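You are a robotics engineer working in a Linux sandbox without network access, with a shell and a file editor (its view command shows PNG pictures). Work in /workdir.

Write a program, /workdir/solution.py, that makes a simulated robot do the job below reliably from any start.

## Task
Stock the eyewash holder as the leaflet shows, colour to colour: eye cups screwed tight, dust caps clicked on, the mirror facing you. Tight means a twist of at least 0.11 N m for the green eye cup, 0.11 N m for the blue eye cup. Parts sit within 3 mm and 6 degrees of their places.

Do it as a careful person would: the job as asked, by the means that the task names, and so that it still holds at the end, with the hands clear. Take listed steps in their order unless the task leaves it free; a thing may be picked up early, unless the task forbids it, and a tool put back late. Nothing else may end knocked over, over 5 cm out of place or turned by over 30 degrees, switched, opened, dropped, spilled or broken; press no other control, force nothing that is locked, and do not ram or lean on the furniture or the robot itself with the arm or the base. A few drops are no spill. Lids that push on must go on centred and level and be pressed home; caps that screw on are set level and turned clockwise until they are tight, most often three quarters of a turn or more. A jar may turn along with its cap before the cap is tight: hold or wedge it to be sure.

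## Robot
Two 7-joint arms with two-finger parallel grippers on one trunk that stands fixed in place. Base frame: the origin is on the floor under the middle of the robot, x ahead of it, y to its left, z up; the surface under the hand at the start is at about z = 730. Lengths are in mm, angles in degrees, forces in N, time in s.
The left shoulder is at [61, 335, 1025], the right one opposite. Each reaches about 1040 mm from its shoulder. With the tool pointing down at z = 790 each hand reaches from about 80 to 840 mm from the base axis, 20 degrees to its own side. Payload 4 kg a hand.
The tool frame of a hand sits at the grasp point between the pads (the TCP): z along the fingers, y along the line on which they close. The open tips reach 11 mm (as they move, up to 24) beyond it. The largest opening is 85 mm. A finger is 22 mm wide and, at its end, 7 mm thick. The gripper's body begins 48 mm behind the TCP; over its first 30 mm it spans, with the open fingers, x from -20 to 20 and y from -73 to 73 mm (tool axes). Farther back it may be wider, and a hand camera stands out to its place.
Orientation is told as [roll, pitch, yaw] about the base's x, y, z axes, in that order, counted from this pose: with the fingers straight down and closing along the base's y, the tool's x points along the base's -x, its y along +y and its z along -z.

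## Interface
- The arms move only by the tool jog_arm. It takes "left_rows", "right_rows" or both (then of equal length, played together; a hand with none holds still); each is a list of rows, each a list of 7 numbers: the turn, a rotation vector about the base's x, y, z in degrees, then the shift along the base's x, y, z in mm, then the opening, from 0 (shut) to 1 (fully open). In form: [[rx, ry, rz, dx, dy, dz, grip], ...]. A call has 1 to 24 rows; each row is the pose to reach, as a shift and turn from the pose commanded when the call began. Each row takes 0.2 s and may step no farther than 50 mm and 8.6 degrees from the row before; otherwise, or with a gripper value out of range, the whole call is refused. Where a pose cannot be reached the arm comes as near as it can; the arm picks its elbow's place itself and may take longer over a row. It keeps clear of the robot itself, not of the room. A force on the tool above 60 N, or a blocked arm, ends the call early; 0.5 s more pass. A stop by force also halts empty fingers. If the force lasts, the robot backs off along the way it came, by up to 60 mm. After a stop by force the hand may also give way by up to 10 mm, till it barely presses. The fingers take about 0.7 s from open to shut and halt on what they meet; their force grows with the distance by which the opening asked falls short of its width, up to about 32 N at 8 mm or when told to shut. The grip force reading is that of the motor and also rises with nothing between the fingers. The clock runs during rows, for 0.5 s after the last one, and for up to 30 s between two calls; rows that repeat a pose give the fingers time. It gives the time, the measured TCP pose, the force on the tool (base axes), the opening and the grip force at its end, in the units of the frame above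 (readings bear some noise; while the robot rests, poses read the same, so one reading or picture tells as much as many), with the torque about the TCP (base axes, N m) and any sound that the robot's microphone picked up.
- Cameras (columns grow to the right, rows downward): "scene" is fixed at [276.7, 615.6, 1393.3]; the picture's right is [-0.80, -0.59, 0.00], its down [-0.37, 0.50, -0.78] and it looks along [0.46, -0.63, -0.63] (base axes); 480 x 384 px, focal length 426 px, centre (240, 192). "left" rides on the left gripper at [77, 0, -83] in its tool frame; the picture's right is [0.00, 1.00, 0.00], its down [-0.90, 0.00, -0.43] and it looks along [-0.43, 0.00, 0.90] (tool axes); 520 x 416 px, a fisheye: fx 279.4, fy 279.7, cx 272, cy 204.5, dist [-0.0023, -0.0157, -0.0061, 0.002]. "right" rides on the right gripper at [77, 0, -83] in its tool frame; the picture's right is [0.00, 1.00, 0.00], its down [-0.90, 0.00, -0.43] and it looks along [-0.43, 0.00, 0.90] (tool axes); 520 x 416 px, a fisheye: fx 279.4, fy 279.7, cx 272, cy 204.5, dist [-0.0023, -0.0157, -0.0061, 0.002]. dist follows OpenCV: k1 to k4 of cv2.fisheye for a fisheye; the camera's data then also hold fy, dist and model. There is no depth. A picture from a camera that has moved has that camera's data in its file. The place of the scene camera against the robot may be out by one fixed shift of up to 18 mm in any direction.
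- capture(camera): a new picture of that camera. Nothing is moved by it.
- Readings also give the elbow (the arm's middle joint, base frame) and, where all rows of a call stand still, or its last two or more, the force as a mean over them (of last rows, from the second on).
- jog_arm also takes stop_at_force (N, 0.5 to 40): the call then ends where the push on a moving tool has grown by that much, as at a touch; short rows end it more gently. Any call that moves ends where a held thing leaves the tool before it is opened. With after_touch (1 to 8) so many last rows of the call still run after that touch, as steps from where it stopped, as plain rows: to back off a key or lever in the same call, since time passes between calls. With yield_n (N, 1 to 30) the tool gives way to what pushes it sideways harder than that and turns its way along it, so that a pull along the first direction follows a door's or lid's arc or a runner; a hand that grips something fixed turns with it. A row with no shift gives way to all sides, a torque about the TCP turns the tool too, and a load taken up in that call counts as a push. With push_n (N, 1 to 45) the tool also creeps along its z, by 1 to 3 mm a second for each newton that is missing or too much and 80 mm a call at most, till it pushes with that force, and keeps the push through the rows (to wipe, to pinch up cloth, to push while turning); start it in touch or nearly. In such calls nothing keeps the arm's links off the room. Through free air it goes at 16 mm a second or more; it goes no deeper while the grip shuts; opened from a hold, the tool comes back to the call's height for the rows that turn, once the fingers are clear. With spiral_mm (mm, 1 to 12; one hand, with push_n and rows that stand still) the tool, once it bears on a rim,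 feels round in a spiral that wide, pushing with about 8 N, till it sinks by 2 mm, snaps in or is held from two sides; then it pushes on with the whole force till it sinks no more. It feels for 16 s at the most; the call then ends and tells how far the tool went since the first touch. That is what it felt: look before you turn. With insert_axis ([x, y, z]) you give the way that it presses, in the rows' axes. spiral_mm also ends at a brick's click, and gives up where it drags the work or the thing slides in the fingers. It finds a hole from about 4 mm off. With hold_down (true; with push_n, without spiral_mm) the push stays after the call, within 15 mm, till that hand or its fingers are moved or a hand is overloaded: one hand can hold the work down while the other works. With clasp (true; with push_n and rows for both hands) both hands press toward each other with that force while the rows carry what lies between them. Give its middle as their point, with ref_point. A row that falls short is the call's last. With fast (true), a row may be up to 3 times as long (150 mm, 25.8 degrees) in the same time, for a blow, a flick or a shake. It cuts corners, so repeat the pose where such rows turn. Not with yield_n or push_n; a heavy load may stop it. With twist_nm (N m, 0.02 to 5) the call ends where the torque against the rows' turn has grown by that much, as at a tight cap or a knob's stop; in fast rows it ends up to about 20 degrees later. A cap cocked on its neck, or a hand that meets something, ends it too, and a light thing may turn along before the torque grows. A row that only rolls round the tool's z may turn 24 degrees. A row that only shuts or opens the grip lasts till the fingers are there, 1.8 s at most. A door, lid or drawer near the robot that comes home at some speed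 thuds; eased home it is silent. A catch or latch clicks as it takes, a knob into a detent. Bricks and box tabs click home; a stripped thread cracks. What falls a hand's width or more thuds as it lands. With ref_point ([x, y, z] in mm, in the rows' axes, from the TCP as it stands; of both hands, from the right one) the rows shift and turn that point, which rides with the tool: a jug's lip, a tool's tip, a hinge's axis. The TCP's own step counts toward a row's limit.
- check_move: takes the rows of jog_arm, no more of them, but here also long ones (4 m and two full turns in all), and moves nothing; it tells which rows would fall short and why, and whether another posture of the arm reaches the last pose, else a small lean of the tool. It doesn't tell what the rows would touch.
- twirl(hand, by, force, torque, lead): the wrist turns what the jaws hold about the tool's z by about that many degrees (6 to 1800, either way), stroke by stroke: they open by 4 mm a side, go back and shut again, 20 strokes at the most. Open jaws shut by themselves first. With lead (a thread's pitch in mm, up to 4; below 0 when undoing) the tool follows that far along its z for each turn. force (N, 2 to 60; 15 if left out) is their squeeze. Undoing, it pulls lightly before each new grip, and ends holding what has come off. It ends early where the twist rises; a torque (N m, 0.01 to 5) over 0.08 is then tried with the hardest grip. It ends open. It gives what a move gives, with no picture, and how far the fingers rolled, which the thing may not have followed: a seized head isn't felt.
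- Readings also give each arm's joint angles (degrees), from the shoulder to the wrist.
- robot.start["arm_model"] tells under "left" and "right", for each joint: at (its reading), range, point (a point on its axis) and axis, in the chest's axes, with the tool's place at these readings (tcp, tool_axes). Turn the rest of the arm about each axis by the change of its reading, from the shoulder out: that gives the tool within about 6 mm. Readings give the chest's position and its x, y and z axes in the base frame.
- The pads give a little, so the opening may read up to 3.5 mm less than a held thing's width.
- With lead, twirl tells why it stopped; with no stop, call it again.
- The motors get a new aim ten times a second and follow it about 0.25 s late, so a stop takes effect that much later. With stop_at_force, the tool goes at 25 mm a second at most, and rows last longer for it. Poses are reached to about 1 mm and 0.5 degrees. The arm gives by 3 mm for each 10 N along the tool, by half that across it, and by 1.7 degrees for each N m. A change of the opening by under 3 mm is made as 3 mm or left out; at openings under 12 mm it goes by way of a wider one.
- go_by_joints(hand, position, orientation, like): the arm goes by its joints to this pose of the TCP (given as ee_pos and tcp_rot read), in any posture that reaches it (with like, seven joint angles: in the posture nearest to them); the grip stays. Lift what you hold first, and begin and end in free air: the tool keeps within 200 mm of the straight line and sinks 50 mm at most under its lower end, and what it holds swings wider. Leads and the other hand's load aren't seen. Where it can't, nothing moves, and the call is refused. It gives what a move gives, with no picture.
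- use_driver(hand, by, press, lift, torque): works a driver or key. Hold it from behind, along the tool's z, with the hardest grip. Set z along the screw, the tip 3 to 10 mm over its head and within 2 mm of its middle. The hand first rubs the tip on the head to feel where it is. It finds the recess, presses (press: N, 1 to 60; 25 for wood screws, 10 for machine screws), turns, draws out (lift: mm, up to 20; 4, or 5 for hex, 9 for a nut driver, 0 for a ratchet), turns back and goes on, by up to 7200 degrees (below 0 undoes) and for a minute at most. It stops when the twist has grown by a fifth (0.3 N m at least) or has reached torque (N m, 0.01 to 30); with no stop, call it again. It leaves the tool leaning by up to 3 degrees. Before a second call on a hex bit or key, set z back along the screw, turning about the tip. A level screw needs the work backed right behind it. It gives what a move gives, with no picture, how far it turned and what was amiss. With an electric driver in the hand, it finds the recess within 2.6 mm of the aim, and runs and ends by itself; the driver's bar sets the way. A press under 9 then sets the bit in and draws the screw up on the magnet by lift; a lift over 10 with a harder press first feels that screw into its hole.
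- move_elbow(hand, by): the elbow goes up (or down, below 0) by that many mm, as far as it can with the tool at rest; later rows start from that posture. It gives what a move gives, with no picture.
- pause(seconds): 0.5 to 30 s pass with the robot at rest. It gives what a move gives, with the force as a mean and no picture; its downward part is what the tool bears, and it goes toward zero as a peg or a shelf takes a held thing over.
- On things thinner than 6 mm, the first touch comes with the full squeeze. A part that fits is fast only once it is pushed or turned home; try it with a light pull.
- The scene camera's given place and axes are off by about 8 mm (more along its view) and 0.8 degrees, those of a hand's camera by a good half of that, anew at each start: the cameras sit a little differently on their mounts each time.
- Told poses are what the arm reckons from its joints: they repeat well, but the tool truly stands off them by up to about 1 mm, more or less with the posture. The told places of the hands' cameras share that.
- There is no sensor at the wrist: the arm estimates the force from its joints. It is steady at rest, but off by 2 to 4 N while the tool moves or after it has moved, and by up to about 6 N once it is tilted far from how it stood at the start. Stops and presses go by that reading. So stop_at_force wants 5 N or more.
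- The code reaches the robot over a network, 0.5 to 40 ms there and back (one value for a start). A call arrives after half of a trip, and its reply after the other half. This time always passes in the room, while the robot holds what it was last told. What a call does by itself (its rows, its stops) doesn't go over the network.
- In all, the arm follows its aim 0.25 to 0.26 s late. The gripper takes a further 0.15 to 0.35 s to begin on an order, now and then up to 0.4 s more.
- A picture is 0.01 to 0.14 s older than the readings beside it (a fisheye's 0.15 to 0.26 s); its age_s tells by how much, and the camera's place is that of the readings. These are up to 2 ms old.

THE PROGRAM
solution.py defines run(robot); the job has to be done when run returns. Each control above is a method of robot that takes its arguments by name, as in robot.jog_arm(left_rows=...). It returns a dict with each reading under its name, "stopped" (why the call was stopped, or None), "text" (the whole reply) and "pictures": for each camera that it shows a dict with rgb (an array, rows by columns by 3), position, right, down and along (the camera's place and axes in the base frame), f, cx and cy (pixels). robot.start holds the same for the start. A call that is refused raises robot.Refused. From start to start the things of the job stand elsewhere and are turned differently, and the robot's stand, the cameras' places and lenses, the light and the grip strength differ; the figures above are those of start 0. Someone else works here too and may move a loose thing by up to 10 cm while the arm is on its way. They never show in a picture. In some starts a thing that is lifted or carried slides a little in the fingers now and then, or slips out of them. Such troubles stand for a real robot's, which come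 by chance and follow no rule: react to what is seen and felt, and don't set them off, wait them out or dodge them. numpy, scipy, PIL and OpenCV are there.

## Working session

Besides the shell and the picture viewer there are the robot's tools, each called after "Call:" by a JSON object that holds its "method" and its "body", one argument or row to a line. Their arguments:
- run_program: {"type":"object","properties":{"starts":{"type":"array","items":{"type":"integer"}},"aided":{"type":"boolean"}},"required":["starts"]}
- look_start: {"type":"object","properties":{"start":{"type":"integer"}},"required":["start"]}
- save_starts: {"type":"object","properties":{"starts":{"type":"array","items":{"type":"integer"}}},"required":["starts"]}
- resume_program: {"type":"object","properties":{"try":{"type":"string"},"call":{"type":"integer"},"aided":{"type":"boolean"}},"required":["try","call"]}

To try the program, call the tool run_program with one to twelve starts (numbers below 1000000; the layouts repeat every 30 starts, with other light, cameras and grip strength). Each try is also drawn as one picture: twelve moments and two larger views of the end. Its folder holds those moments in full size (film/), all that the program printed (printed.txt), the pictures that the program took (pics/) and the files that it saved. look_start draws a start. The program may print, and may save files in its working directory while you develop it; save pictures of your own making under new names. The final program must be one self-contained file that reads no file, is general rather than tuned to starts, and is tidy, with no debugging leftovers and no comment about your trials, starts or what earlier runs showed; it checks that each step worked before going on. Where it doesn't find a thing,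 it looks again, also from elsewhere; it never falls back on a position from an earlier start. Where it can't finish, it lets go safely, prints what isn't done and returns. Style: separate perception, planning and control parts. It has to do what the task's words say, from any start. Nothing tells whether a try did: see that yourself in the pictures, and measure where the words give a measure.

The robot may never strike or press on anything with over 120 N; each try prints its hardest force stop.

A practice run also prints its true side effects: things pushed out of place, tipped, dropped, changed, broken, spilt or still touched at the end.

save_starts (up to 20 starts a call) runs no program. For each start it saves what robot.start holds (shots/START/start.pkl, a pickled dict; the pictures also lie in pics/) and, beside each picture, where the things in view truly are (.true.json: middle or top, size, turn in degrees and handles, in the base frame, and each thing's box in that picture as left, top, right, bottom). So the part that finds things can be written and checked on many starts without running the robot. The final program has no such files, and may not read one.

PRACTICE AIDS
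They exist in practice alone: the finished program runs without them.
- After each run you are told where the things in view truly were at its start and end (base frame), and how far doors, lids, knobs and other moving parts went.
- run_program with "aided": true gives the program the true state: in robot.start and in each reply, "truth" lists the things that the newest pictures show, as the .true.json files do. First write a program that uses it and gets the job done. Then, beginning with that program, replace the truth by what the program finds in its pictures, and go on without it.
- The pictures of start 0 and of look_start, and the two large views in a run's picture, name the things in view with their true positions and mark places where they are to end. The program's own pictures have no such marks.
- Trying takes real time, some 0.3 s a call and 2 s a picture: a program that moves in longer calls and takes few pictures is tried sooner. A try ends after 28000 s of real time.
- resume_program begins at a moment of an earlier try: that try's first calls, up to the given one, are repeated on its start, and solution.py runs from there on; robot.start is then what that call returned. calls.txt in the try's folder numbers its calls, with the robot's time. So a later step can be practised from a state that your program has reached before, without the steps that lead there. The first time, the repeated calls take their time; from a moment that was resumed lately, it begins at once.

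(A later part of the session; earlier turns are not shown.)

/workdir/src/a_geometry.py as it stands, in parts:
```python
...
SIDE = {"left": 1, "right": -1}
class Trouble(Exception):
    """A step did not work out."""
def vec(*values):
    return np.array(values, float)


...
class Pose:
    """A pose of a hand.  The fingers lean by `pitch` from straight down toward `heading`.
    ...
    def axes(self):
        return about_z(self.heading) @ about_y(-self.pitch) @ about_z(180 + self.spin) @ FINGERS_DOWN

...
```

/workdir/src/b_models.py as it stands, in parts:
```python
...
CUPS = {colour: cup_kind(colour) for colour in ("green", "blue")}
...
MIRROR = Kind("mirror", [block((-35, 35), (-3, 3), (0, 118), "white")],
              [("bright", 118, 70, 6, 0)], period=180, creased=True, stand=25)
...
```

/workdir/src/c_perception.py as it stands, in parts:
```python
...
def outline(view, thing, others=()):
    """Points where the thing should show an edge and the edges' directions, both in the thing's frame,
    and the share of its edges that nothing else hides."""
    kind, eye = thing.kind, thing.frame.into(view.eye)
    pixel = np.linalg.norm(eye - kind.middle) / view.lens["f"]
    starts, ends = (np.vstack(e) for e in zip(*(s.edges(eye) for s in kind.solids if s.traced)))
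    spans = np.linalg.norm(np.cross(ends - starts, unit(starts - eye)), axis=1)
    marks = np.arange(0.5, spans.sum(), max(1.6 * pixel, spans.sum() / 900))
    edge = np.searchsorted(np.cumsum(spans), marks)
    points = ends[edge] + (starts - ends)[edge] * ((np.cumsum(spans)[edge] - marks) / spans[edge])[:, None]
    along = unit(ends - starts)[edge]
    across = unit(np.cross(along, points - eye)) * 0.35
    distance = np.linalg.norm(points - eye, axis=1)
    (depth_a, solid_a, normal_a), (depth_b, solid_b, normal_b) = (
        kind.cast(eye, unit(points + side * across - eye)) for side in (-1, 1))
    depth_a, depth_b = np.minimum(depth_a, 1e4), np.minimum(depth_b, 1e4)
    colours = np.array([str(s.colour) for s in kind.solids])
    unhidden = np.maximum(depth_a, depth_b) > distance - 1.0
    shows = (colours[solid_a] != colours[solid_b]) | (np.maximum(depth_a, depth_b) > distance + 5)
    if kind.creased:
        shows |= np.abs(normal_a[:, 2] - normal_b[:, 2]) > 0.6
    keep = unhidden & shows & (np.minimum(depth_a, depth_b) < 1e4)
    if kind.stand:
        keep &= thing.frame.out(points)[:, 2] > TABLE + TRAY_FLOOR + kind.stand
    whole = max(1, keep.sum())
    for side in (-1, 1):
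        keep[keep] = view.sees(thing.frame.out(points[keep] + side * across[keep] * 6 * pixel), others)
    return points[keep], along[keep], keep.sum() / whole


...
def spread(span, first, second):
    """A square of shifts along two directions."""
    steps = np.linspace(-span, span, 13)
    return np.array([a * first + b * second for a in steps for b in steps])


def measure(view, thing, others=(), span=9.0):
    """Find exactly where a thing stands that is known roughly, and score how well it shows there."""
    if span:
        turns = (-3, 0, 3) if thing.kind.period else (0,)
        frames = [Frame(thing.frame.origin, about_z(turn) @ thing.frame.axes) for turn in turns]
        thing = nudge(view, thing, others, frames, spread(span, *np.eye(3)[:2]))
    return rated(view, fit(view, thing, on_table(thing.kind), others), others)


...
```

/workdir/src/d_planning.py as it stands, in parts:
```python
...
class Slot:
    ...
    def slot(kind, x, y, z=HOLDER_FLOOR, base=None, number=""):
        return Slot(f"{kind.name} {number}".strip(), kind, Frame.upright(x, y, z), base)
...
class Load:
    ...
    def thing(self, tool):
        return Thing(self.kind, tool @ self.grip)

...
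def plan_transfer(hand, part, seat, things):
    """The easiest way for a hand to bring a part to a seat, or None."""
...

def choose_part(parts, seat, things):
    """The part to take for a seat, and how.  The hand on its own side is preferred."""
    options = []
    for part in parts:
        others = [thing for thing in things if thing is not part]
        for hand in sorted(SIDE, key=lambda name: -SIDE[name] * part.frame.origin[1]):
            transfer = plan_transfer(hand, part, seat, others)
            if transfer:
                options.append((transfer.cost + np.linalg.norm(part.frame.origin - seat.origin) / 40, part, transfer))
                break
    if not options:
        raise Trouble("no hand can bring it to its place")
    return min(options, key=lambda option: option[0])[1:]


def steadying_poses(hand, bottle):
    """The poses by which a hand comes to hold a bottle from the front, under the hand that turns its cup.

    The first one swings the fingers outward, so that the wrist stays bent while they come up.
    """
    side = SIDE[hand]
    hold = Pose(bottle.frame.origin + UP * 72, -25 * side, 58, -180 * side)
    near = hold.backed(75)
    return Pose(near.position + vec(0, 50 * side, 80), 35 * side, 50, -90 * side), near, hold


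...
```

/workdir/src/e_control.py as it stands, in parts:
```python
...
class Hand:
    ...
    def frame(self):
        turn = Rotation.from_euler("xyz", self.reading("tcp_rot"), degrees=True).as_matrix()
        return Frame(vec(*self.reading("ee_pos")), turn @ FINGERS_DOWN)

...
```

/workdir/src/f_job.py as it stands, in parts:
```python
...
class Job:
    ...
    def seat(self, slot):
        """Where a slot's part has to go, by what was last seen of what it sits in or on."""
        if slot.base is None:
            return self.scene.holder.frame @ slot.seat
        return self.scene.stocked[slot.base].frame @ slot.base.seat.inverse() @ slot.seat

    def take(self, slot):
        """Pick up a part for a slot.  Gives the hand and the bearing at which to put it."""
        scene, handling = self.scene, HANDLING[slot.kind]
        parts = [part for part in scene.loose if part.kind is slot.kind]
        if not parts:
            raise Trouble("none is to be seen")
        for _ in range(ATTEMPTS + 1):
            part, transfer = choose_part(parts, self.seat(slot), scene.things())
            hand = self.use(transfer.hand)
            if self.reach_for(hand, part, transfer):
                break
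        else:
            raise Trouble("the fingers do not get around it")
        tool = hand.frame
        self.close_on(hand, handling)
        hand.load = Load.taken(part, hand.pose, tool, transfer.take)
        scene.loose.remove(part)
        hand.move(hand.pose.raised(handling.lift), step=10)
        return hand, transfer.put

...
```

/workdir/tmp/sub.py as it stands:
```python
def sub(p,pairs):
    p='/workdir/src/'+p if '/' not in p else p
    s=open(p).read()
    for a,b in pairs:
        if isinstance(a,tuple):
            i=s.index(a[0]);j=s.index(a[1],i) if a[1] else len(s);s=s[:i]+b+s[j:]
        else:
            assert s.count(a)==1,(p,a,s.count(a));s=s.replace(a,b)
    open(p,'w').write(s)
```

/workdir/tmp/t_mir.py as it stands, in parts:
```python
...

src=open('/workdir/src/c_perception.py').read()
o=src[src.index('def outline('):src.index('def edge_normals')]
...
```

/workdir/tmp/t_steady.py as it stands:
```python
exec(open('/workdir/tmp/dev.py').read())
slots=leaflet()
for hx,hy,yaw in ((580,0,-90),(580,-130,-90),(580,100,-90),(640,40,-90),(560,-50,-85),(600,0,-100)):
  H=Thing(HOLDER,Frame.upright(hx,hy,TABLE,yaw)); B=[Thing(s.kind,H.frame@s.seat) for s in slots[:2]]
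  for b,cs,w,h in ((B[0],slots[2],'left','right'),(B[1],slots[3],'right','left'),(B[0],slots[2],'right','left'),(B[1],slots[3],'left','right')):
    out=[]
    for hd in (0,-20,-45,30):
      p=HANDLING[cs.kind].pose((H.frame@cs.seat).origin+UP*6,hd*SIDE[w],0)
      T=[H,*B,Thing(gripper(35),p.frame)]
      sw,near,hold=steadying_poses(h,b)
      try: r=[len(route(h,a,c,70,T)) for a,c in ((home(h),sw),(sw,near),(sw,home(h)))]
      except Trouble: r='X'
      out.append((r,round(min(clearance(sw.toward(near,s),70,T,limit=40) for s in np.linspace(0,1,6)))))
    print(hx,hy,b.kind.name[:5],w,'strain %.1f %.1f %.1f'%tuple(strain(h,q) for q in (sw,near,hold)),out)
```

```bash
cd /workdir; python - <<'E'
import sys; sys.path.insert(0,'tmp')
from sub import sub
sub('c_perception.py',[
("    marks = np.arange(0.5, spans.sum()","""    if kind is MIRROR:  # only its narrow ends tell where it is lengthwise
        spans *= np.where(np.linalg.norm(ends - starts, axis=1) < 8, 10, 1)
    marks = np.arange(0.5, spans.sum()"""),
("spread(span, *np.eye(3)[:2]))","spread(span, *thing.frame.axes.T[:2]))")])
sub('d_planning.py',[
("Pose(near.position + vec(0, 50 * side, 80), 35 * side, 50, -90 * side)","Pose(near.position + vec(-30, 150 * side, 80), 35 * side, 35, -130 * side)"),
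(("def choose_part(","def steadying_poses"),'''def choose_part(parts, slot, seat, things):
    """The part to take for a slot, and how.

    The hand on the part's side is preferred; a cup is for the hand on its bottle's side.
    """
    options = []
    for part in parts:
        others = [thing for thing in things if thing is not part]
        hands = sorted(SIDE, key=lambda name: -SIDE[name] * part.frame.origin[1])
        if slot.kind in CUPS.values():
            hands = [name for name in SIDE if SIDE[name] * slot.seat.origin[0] < 0]
        transfer = next(filter(None, (plan_transfer(hand, part, seat, others) for hand in hands)), None)
        if transfer:
            options.append((transfer.cost + np.linalg.norm(part.frame.origin - seat.origin) / 40, part, transfer))
    if not options:
        raise Trouble("no hand can bring it to its place")
    return min(options, key=lambda option: option[0])[1:]


''')])
sub('f_job.py',[("choose_part(parts, self.seat(slot)","choose_part(parts, slot, self.seat(slot)")])
E
sed -i 's/,(B\[0\],slots\[2\],.right.,.left.),(B\[1\],slots\[3\],.left.,.right.))/)/' tmp/t_steady.py; python tmp/t_steady.py; grep -n "choose_part\|steadying\|Load" tmp/t_plan.py; tmp/build.sh
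```

```text
580 0 green left strain 0.0 0.0 0.0 [([1, 1, 1], 22), ([1, 1, 1], 22), ([1, 1, 1], 19), ([1, 1, 1], 22)]
580 0 blue  right strain 0.0 0.0 0.0 [([1, 1, 1], 22), ([1, 1, 1], 22), ([1, 1, 1], 19), ([1, 1, 1], 22)]
580 -130 green left strain 0.0 0.4 0.6 [([1, 1, 1], 22), ([1, 1, 1], 22), ([1, 1, 1], 19), ([1, 1, 1], 22)]
580 -130 blue  right strain 0.0 0.0 0.0 [([1, 1, 1], 22), ([1, 1, 1], 22), ([1, 1, 1], 19), ([1, 1, 1], 22)]
580 100 green left strain 0.0 0.0 0.0 [([1, 1, 1], 22), ([1, 1, 1], 22), ([1, 1, 1], 19), ([1, 1, 1], 22)]
580 100 blue  right strain 0.0 0.2 0.4 [([1, 1, 1], 22), ([1, 1, 1], 22), ([1, 1, 1], 19), ([1, 1, 1], 22)]
640 40 green left strain 0.0 0.0 0.0 [([1, 1, 1], 22), ([1, 1, 1], 22), ([1, 1, 1], 19), ([1, 1, 1], 22)]
640 40 blue  right strain 0.0 0.0 0.0 [([1, 1, 1], 22), ([1, 1, 1], 22), ([1, 1, 1], 19), ([1, 1, 1], 22)]
560 -50 green left strain 0.0 0.0 0.0 [([1, 1, 1], 22), ([1, 1, 1], 22), ([1, 1, 1], 19), ([1, 1, 1], 22)]
560 -50 blue  right strain 0.0 0.0 0.0 [([1, 1, 1], 25), ([1, 1, 1], 22), ([1, 1, 1], 19), ([1, 1, 1], 25)]
600 0 green left strain 0.0 0.0 0.0 [([1, 1, 1], 26), ([1, 1, 1], 22), ([1, 1, 1], 19), ([1, 1, 1], 26)]
600 0 blue  right strain 0.0 0.0 0.0 [([1, 1, 1], 22), ([1, 1, 1], 22), ([1, 1, 1], 19), ([1, 1, 1], 22)]
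25:        hand,way=mv;ld=Load(HOLDER,way[0].frame.inverse()@H.frame);H=ld.thing(way[-1].frame);line+=f'{hand[0]} n{len(way)} p{way[0].pitch} {H.frame.origin[:2].round()} '
31:        try: part,tr=choose_part(parts,seat,[H,*trays,*placed,*loose]);line+=f' {tr.hand[0]}{tr.cost:.0f}'
1974 solution.py
```

```bash
cd /workdir && wc -l src/* && cat tmp/build.sh && cat src/f_job.py
```

```text
  178 src/a_geometry.py
  296 src/b_models.py
  493 src/c_perception.py
  353 src/d_planning.py
  189 src/e_control.py
  391 src/f_job.py
 1900 total
#!/bin/bash
# usage: build.sh [ONLY expr]
cd /workdir; cat src/[a-z]_*.py > solution.py
if [ "$1" != final ]; then echo "ONLY = ${1:-None}" >> solution.py; cat tmp/hooks.py >> solution.py; fi
python -m py_compile solution.py && wc -l solution.py


# ======================================================================================
# The job
# ======================================================================================

ATTEMPTS = 3
CUP_TORQUE = 0.2
CAP_FORCE = 51.0


class Job:
    """Stocks the holder step by step, and checks each step before the next."""

    def __init__(self, robot):
        self.link = Link(robot)
        self.hands = {name: Hand(self.link, name) for name in SIDE}
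        self.scene = Scene()
        self.slots = leaflet()

    def run(self):
        """Do the job and return the names of what could not be done."""
        try:
            self.get_ready()
            self.persist("turning the holder", self.turn_holder)
            for _ in range(2):
                for slot in self.missing():
                    if slot.base is None or slot.base in self.scene.stocked:
                        self.persist(slot.name, self.stock, slot)
                self.inspect()
                if not self.missing():
                    break
                self.survey()
        except Trouble as trouble:
            print(f"Cannot go on: {trouble}.")
        self.clear_hands()
        return [slot.name for slot in self.missing()]

    def missing(self):
        return [slot for slot in self.slots if slot not in self.scene.stocked]

    def persist(self, name, step, *arguments):
        """Try a step; after trouble, clear the hands, look at everything anew and try again."""
        for _ in range(ATTEMPTS):
            try:
                step(*arguments)
                return
            except Trouble as trouble:
                print(f"{name}: {trouble}.")
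                self.clear_hands()
                self.survey()

    # ---- Getting about

    def other(self, hand):
        return self.hands["right" if hand.name == "left" else "left"]

    def go(self, hand, pose, opening=None):
        """Bring a hand to a pose by a clear way."""
        things = self.scene.things()
        things.append(Thing(gripper(int(self.other(hand).width)), self.other(hand).frame))
        width = hand.width if hand.load else max(hand.width, opening or 0)
        hand.move(*route(hand.name, hand.pose, pose, min(width, FULL_OPENING), things, hand.load), opening=opening)

    def park(self, hand):
        """Bring a hand home, in the working posture."""
        if sum(hand.pose.gap(home(hand.name))) > 1:
            self.go(hand, home(hand.name))
        if hand.flipped:
            hand.take_posture(home(hand.name))

    def use(self, name):
        """A hand to work with, once the other one is out of the way."""
        hand = self.hands[name]
        self.park(self.other(hand))
        if hand.flipped:
            self.park(hand)
        return hand

    def clear_hands(self):
        for hand in sorted(self.hands.values(), key=lambda hand: hand.load is not None):
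            self.let_go(hand)

    def let_go(self, hand):
        """Put down what a hand may hold and bring it home; if it is stuck, go home by the joints first."""
        for _ in range(ATTEMPTS):
            try:
                if hand.pose.position[2] < TABLE + 220:
                    hand.come_free()
                if hand.load:
                    self.set_down(hand)
                self.park(hand)
                return
            except Trouble as trouble:
                print(f"Clearing the {hand.name} hand: {trouble}.")
            with suppress(Trouble):
                hand.move(drawn_in(hand.name, hand.pose.raised(max(0.0, 1020 - hand.pose.position[2]))))
            with suppress(Trouble):
                hand.take_posture(home(hand.name))

    def set_down(self, hand):
        """Stand the part in a hand on a bare part of the table; the mirror goes back into its stand."""
        scene, load = self.scene, hand.load
        pose = load.source
        if load.kind is not MIRROR:
            pose = free_spot(hand.name, load, hand.pose, scene.trays, scene.things())
        self.go(hand, pose.raised(HANDLING[load.kind].lift + 5))
        hand.bring(np.zeros(3), pose.position)
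        hand.feel(pose.raised(-15))
        frame = load.thing(hand.frame).frame
        scene.loose.append(Thing(load.kind, Frame.upright(*frame.origin[:2], scene.floor_at(frame.origin), frame.yaw)))
        self.release(hand, load.kind)

    # ---- Finding things

    def look_from(self, name, poses):
        hand, views = self.use(name), []
        for pose in poses:
            self.go(hand, pose, FULL_OPENING)
            views.append(hand.look())
        return views

    def get_ready(self):
        """Take up the working posture, get to know the cameras, and find everything."""
        for hand in self.hands.values():
            hand.take_posture(home(hand.name))
        self.survey([view for name in SIDE for view in self.calibrate_camera(name)])

    def calibrate_camera(self, name):
        """Calibrate a hand's camera on views of the table, and give these views."""
        camera, views = self.hands[name].camera, []
        for poses in (survey_poses(name), further_poses(name)):
            views += self.look_from(name, poses)
            camera.grey = grey_from_table(views)
            camera.mount, misfit = calibrate(views)
            if misfit < 0.3:
                for view in views:
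                    view.set_mount(camera.mount)
                return views
        raise Trouble(f"the {name} camera could not be calibrated")

    def look_further(self, find, views, what):
        """Add views from other places until a search succeeds."""
        for name in SIDE:
            views = views + self.look_from(name, further_poses(name))
            if find(views):
                return
        raise Trouble(f"{what} could not be found")

    def survey(self, views=None):
        """Find the holder, the trays and the parts that are still loose."""
        views = views or [view for name in SIDE for view in self.look_from(name, survey_poses(name))]
        if not self.scene.find_holder(views):
            self.look_further(self.scene.find_holder, views, "the holder")
        if not self.scene.trays and not self.scene.find_trays(views):
            self.look_further(self.scene.find_trays, views, "the trays")
        wanted = Counter(slot.kind for slot in self.missing())
        if not self.scene.find_parts(views, wanted):
            with suppress(Trouble):
                self.look_further(lambda more: self.scene.find_parts(more, wanted), views, "some parts")

    def view_holder(self, name):
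        """A view into the holder from the front."""
        view, = self.look_from(name, [viewing_pose(name, self.scene.holder)])
        if not self.scene.follow(view, self.scene.holder):
            raise Trouble("the holder is not where it was")
        return view

    # ---- The steps

    def turn_holder(self):
        """Set the holder between the trays with its front toward the robot."""
        scene, handling = self.scene, HANDLING[HOLDER]
        for _ in range(ATTEMPTS + 1):
            plan = plan_holder_move(scene.holder, scene.trays, scene.loose)
            if plan is None:
                return
            hand, way = self.use(plan[0]), plan[1]
            self.go(hand, drawn_in(hand.name, way[0].raised(60)), handling.opening)
            planned = scene.holder.frame
            if not scene.follow(hand.look(), scene.holder):
                raise Trouble("the holder is not where it was")
            change = scene.holder.frame @ planned.inverse()
            if np.linalg.norm(change.out(way[0].position) - way[0].position) > 4 or abs(change.yaw) > 3:
                continue
            hand.move(way[0].raised(36))
            if hand.feel(way[0]):
                hand.move(hand.pose.raised(40))
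                raise Trouble("the fingers met something on the way to the back plate")
            self.close_on(hand, handling)
            grip = hand.frame.inverse() @ scene.holder.frame
            try:
                hand.move(*(pose.raised(handling.lift + 6) for pose in way), step=15)
                hand.feel(way[-1].raised(-3), force=12)
            finally:
                carried = hand.frame @ grip
                scene.put_holder(Frame.upright(*carried.origin[:2], TABLE, carried.yaw))
                hand.grip(handling.release)
                hand.move(hand.pose.raised(40))
            self.view_holder(hand.name)
        raise Trouble("the holder does not come to face the robot")

    def stock(self, slot):
        """Fill one slot."""
        if slot in self.scene.stocked:
            return
        hand, bearing = self.take(slot)
        heard = len(self.link.sounds)
        self.put(hand, slot, bearing)
        if slot.kind in CUPS.values():
            self.screw_on(hand, slot)
        elif slot.kind in CAPS.values():
            self.click_on(hand, slot, heard)
        else:
            self.leave(hand, slot)
        self.confirm(hand, slot)
        print(f"The {slot.name} is in place.")

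    def seat(self, slot):
        """Where a slot's part has to go, by what was last seen of what it sits in or on."""
        if slot.base is None:
            return self.scene.holder.frame @ slot.seat
        return self.scene.stocked[slot.base].frame @ slot.base.seat.inverse() @ slot.seat

    def take(self, slot):
        """Pick up a part for a slot.  Gives the hand and the bearing at which to put it."""
        scene, handling = self.scene, HANDLING[slot.kind]
        parts = [part for part in scene.loose if part.kind is slot.kind]
        if not parts:
            raise Trouble("none is to be seen")
        for _ in range(ATTEMPTS + 1):
            part, transfer = choose_part(parts, slot, self.seat(slot), scene.things())
            hand = self.use(transfer.hand)
            if self.reach_for(hand, part, transfer):
                break
        else:
            raise Trouble("the fingers do not get around it")
        tool = hand.frame
        self.close_on(hand, handling)
        hand.load = Load.taken(part, hand.pose, tool, transfer.take)
        scene.loose.remove(part)
        hand.move(hand.pose.raised(handling.lift), step=10)
        return hand, transfer.put

    def reach_for(self, hand, part, transfer):
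        """Bring the open fingers around a part.  If it has been moved meanwhile, stay above and tell so."""
        scene, handling, planned = self.scene, HANDLING[part.kind], replace(part)
        grasp, entry = transfer.grasp(part), part.kind.height - handling.tips + 6
        self.go(hand, drawn_in(hand.name, grasp.raised(max(45, LOOKING_HEIGHT - grasp.position[2]))), handling.opening)
        if not scene.follow_around(hand.look(), part):
            raise Trouble("it is not where it was")
        if part.apart(planned) > 8:
            return False
        self.go(hand, transfer.grasp(part).raised(entry))
        blocked = hand.feel(transfer.grasp(part))
        seen = measure(hand.look(), part, scene.things(part, *scene.trays), span=3)
        if blocked or seen.score < FAINT:
            hand.move(hand.pose.raised(entry + 10))
            return False
        part.frame = seen.frame
        hand.bring(np.zeros(3), transfer.grasp(part).position)
        return True

    def close_on(self, hand, handling):
        width = hand.grip(handling.squeeze)
        if not handling.holds(width):
            hand.grip(handling.opening)
            hand.move(hand.pose.raised(45))
            raise Trouble(f"the fingers closed on {width:.0f} mm instead of {handling.width:.0f}")

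    def look_while_holding(self, hand, slot):
        """Make sure that the part is still held, and measure anew where its seat is."""
        scene, view = self.scene, hand.look()
        if not HANDLING[slot.kind].holds(hand.width):
            hand.load = None
            raise Trouble("it slipped out of the fingers")
        hiding = [hand.load.thing(view.tool)]
        seen = scene.follow(view, scene.holder, hiding)
        if slot.base is not None:
            seen = scene.follow(view, scene.stocked[slot.base], hiding)
        return seen

    def put(self, hand, slot, bearing):
        """Bring the part in the hand into its seat."""
        handling = HANDLING[slot.kind]
        rest = THREAD_LENGTH if slot.kind in CUPS.values() else 0.0

        def over_seat(height):
            seat = self.seat(slot)
            return hand.load.pose_for(seat.origin + UP * (rest + height), within_range(hand.name, seat.yaw + bearing))

        hover = handling.depth + (12 if slot.base is None else 25)
        self.go(hand, drawn_in(hand.name, over_seat(max(hover + 30, TABLE + 120 - self.seat(slot).origin[2]))))
        seen = self.look_while_holding(hand, slot)
        for aim in AIMS:
            self.go(hand, over_seat(hover))
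            if not (self.look_while_holding(hand, slot) or seen):
                raise Trouble("its place is not to be seen")
            hand.move(over_seat(handling.depth + 8), step=10)
            hand.bring(hand.load.grip.origin, self.seat(slot).origin + about_z(hand.pose.heading) @ aim)
            hand.feel(hand.pose.raised(-handling.depth - 14), force=7)
            short = hand.load.thing(hand.frame).frame.origin[2] - self.seat(slot).origin[2] - rest
            if short < max(4, handling.depth / 2):
                return
            hand.move(hand.pose.raised(hover - short), step=10)
        raise Trouble("it does not go in")

    def release(self, hand, kind):
        hand.load = None
        hand.grip(HANDLING[kind].release)
        hand.move(hand.pose.raised(kind.height - HANDLING[kind].tips + 25), step=15)

    def leave(self, hand, slot):
        """Let go of a part that is in its seat."""
        self.scene.stocked[slot] = Thing(slot.kind, self.seat(slot))
        self.release(hand, slot.kind)

    def screw_on(self, hand, slot):
        """Tighten the cup that rests on its bottle, while the other hand holds the bottle."""
        helper = self.other(hand)
        swing, near, hold = steadying_poses(helper.name, self.scene.stocked[slot.base])
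        self.go(helper, swing, 70)
        self.go(helper, near)
        try:
            helper.move(hold, step=15)
            helper.grip(0)
            self.tighten(hand, slot)
        finally:
            helper.grip(70)
            helper.move(near, step=15)
            helper.move(swing)
        self.park(helper)

    def tighten(self, hand, slot):
        """A cup that stops early, turns on and on or comes off at a light pull is taken off again."""
        load, hand.load, heading = hand.load, None, hand.pose.heading
        rolled, tight = hand.screw(1.6 * THREAD_TURN, CUP_TORQUE)
        if tight and rolled > 0.8 * THREAD_TURN and hand.tug():
            self.leave(hand, slot)
        else:
            hand.screw(-rolled - 90, 2 * CUP_TORQUE)
            hand.grip(0)
            if hand.feel(hand.pose.raised(25)):
                raise Trouble("it neither screws tight nor comes off")
            hand.load = load
        hand.move(replace(hand.pose, heading=heading))
        if hand.load:
            raise Trouble("it does not screw tight")

    def click_on(self, hand, slot, heard):
        """Press the cap home with the shut fingertips.  A cap that does not click is taken off again."""
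        def clicked():
            return any("snap" in sound or "click" in sound for sound in self.link.sounds[heard:])

        holding, load = hand.pose, hand.load
        self.release(hand, slot.kind)
        above = hand.pose.at(self.seat(slot).out(UP * (slot.kind.height + fingertip(0) + 8)))
        hand.move(above.raised(6), opening=0)
        hand.grip(0)
        hand.feel(above.raised(-14))
        hand.press(CAP_FORCE, clicked)
        hand.move(above.raised(20))
        if not clicked():
            hand.grip(HANDLING[slot.kind].opening)
            hand.feel(holding)
            self.close_on(hand, HANDLING[slot.kind])
            hand.load = load
            hand.move(holding.raised(25), step=10)
            raise Trouble("it does not click")
        self.scene.stocked[slot] = Thing(slot.kind, self.seat(slot))

    def confirm(self, hand, slot):
        """See that the part is in its seat, if need be from a second place."""
        scene, view, thing = self.scene, hand.look(), self.scene.stocked[slot]
        scene.follow(view, scene.holder)
        if not (scene.follow(view, thing) or scene.follow(self.view_holder(hand.name), thing)):
            del scene.stocked[slot]
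            raise Trouble("it is not to be seen in its place")

    def inspect(self):
        """Look the holder over with both cameras, and strike off what is no longer in it."""
        views = [self.view_holder(name) for name in SIDE]
        for slot, thing in list(self.scene.stocked.items()):
            if all(self.scene.misses(view, thing) for view in views):
                print(f"The {slot.name} is gone.")
                del self.scene.stocked[slot]


def run(robot):
    missing = Job(robot).run()
    print("Not done: " + ", ".join(missing) if missing else "The holder is stocked.")
```

```bash
cd /workdir && cat src/e_control.py
```

```text
# ======================================================================================
# Control
# ======================================================================================

ROWS_PER_CALL = 24


class Link:
    """The robot together with its newest readings and what it has heard."""

    def __init__(self, robot):
        self.robot = robot
        self.readings = robot.start
        self.sounds = []

    def call(self, tool, **arguments):
        try:
            self.readings = getattr(self.robot, tool)(**arguments)
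        except self.robot.Refused as refusal:
            raise Trouble(f"{tool} was refused: {refusal}") from refusal
        if self.readings.get("heard"):
            self.sounds.append(str(self.readings["heard"]))
        return self.readings


class Hand:
    """One arm with its gripper and camera."""

    def __init__(self, link, name):
        self.link, self.name, self.side = link, name, SIDE[name]
        self.opening = min(FULL_OPENING, self.width)
        self.pose = Pose(self.frame.origin, spin=-180.0 * self.side)
        self.aim = self.frame
        self.camera = Camera()
        self.load = None

    def reading(self, key):
        return self.link.readings[f"{self.name}_{key}"]

    @property
    def width(self):
        return float(self.reading("grip_width"))

    @property
    def flipped(self):
        """Whether the wrist has gone through its stretched pose, so that it bends the wrong way."""
        return self.reading("joint angles")[5] < 0

    @property
    def frame(self):
        turn = Rotation.from_euler("xyz", self.reading("tcp_rot"), degrees=True).as_matrix()
        return Frame(vec(*self.reading("ee_pos")), turn @ FINGERS_DOWN)

    def look(self):
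        self.link.call("pause", seconds=0.5)
        picture = self.link.robot.capture(camera=self.name)["pictures"][self.name]
        return View(picture, self.frame, self.width, self.camera)

    def grip(self, opening):
        self.opening = opening
        self._jog([self.aim])
        return self.width

    def move(self, *poses, step=45.0, opening=None):
        """Go through the poses in straight lines, slowing down at each."""
        if opening is not None:
            self.opening = opening
        stops = (self.pose,) + poses
        rows = [pose for a, b in zip(stops, stops[1:]) for pose in _eased(a, b, step)]
        for first in range(0, len(rows), ROWS_PER_CALL - 4):
            batch = rows[first:first + ROWS_PER_CALL - 4]
            stopped = self._jog([pose.frame for pose in batch])
            self.pose = batch[-1]
            if stopped:
                self._take_stock()
                raise Trouble(f"the {self.name} arm was stopped: {stopped}")
        self._arrive(poses[-1])

    def feel(self, pose, force=6.0):
        """Go slowly to a pose; tell whether something was touched on the way."""
        count = int(np.clip(math.ceil(self.pose.gap(pose)[0] / 5), 1, ROWS_PER_CALL))
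        rows = [self.pose.toward(pose, (i + 1) / count).frame for i in range(count)]
        touched = bool(self._jog(rows, stop_at_force=force))
        self.pose = pose
        if touched:
            self._take_stock()
        return touched

    def bring(self, point, target):
        """Correct the hand sideways until a point of its tool frame is over a target."""
        for _ in range(4):
            miss = (target - self.frame.out(point)) * [1, 1, 0]
            if np.linalg.norm(miss) < 0.3:
                return
            self.pose = self.pose.shifted(miss)
            self._jog([self.pose.frame] * 2)

    def press(self, force, enough):
        """Push down step by step until `enough` says so or the force is reached; then let up."""
        start = self.pose
        for _ in range(30):
            if enough() or self.reading("force")[2] > force:
                break
            self.pose = self.pose.raised(-3)
            if self._jog([self.pose.frame] * 2):
                self._take_stock()
                break
        self.move(start.raised(3), step=10)

    def screw(self, angle, torque):
        """Turn what is held along its thread; tell how far the fingers rolled and whether it got tight."""
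        rolled, stopped, wrist = 0.0, None, self.reading("joint angles")[6]
        for _ in range(4):
            if stopped or rolled > abs(angle) - 30:
                break
            reply = self.link.call("twirl", hand=self.name, by=math.copysign(abs(angle) - rolled, angle), force=20,
                                   torque=torque, lead=math.copysign(THREAD_PITCH, angle))
            rolled, stopped = rolled + abs(reply["fingers rolled"]), reply["stopped"]
        turned = (wrist - self.reading("joint angles")[6]) * self.side
        self.pose = replace(self.pose, heading=self.pose.heading + turned)
        self._take_stock()
        self.opening = self.width
        return rolled, "torque" in (stopped or "")

    def tug(self):
        """Pull lightly at what is between the fingers; tell whether it holds fast."""
        self.grip(0)
        start = self.pose
        fast = self.feel(start.raised(12))
        self.feel(start)
        return fast

    def come_free(self):
        """Rise with care.  Whatever holds the hand back is let go."""
        if not self.load and self.width > 2 and self.reading("grip_force") > 3:
            self.grip(min(FULL_OPENING, self.width + 9))
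        if self.feel(self.pose.raised(45), force=12) and self.load:
            self.load = None
            self.come_free()

    def take_posture(self, pose):
        """Go to a pose by the joints, into the posture with the elbow up and out."""
        angles = Rotation.from_matrix(pose.axes @ FINGERS_DOWN).as_euler("xyz", degrees=True)
        self.link.call("go_by_joints", hand=self.name, position=pose.position.tolist(),
                       orientation=angles.tolist(), like=arm_joints(self.name, pose).tolist())
        self.pose, self.aim = pose, self.frame

    def _jog(self, frames, **options):
        grip = float(np.clip(self.opening / FULL_OPENING, 0, 1))
        rows = [[*turn_vector(f.axes @ self.aim.axes.T).tolist(), *(f.origin - self.aim.origin).tolist(), grip]
                for f in frames]
        reply = self.link.call("jog_arm", **{f"{self.name}_rows": rows}, **options)
        self.aim = frames[-1]
        if reply["stopped"] and "left the tool" in reply["stopped"]:
            self.load = None
            self._take_stock()
            raise Trouble("it slipped out of the fingers")
        return reply["stopped"]

    def _take_stock(self):
        """Go on from where the hand really is."""
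        self.aim = self.frame
        twist = (self.aim.axes @ self.pose.axes.T)
        heading = self.pose.heading + math.degrees(math.atan2(twist[1, 0], twist[0, 0]))
        self.pose = replace(self.pose, position=self.aim.origin, heading=heading)

    def _is_at(self, pose, distance, angle):
        here = self.frame
        return (np.linalg.norm(here.origin - pose.position) < distance
                and np.linalg.norm(turn_vector(here.axes @ pose.axes.T)) < angle)

    def _arrive(self, pose):
        """Take out a small error that is left at the end of a move; a large one is trouble."""
        if not self._is_at(pose, 1.6, 0.5) and self._is_at(pose, 12, 4):
            self.aim = self.frame
            self._jog([pose.frame] * 2)
        if not self._is_at(pose, 4, 2):
            self._take_stock()
            raise Trouble(f"the {self.name} arm fell short")


def _eased(start, end, step):
    """Poses one row apart from start to end, with a half step at either end."""
    distance, angle = start.gap(end)
    count = math.ceil(max(distance / step, angle / (8.0 * min(1.0, step / 30)), 1e-6))
    shares = [(i + 0.5) / count for i in range(count)] + [1.0]
    return [start.toward(end, share) for share in shares]
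```

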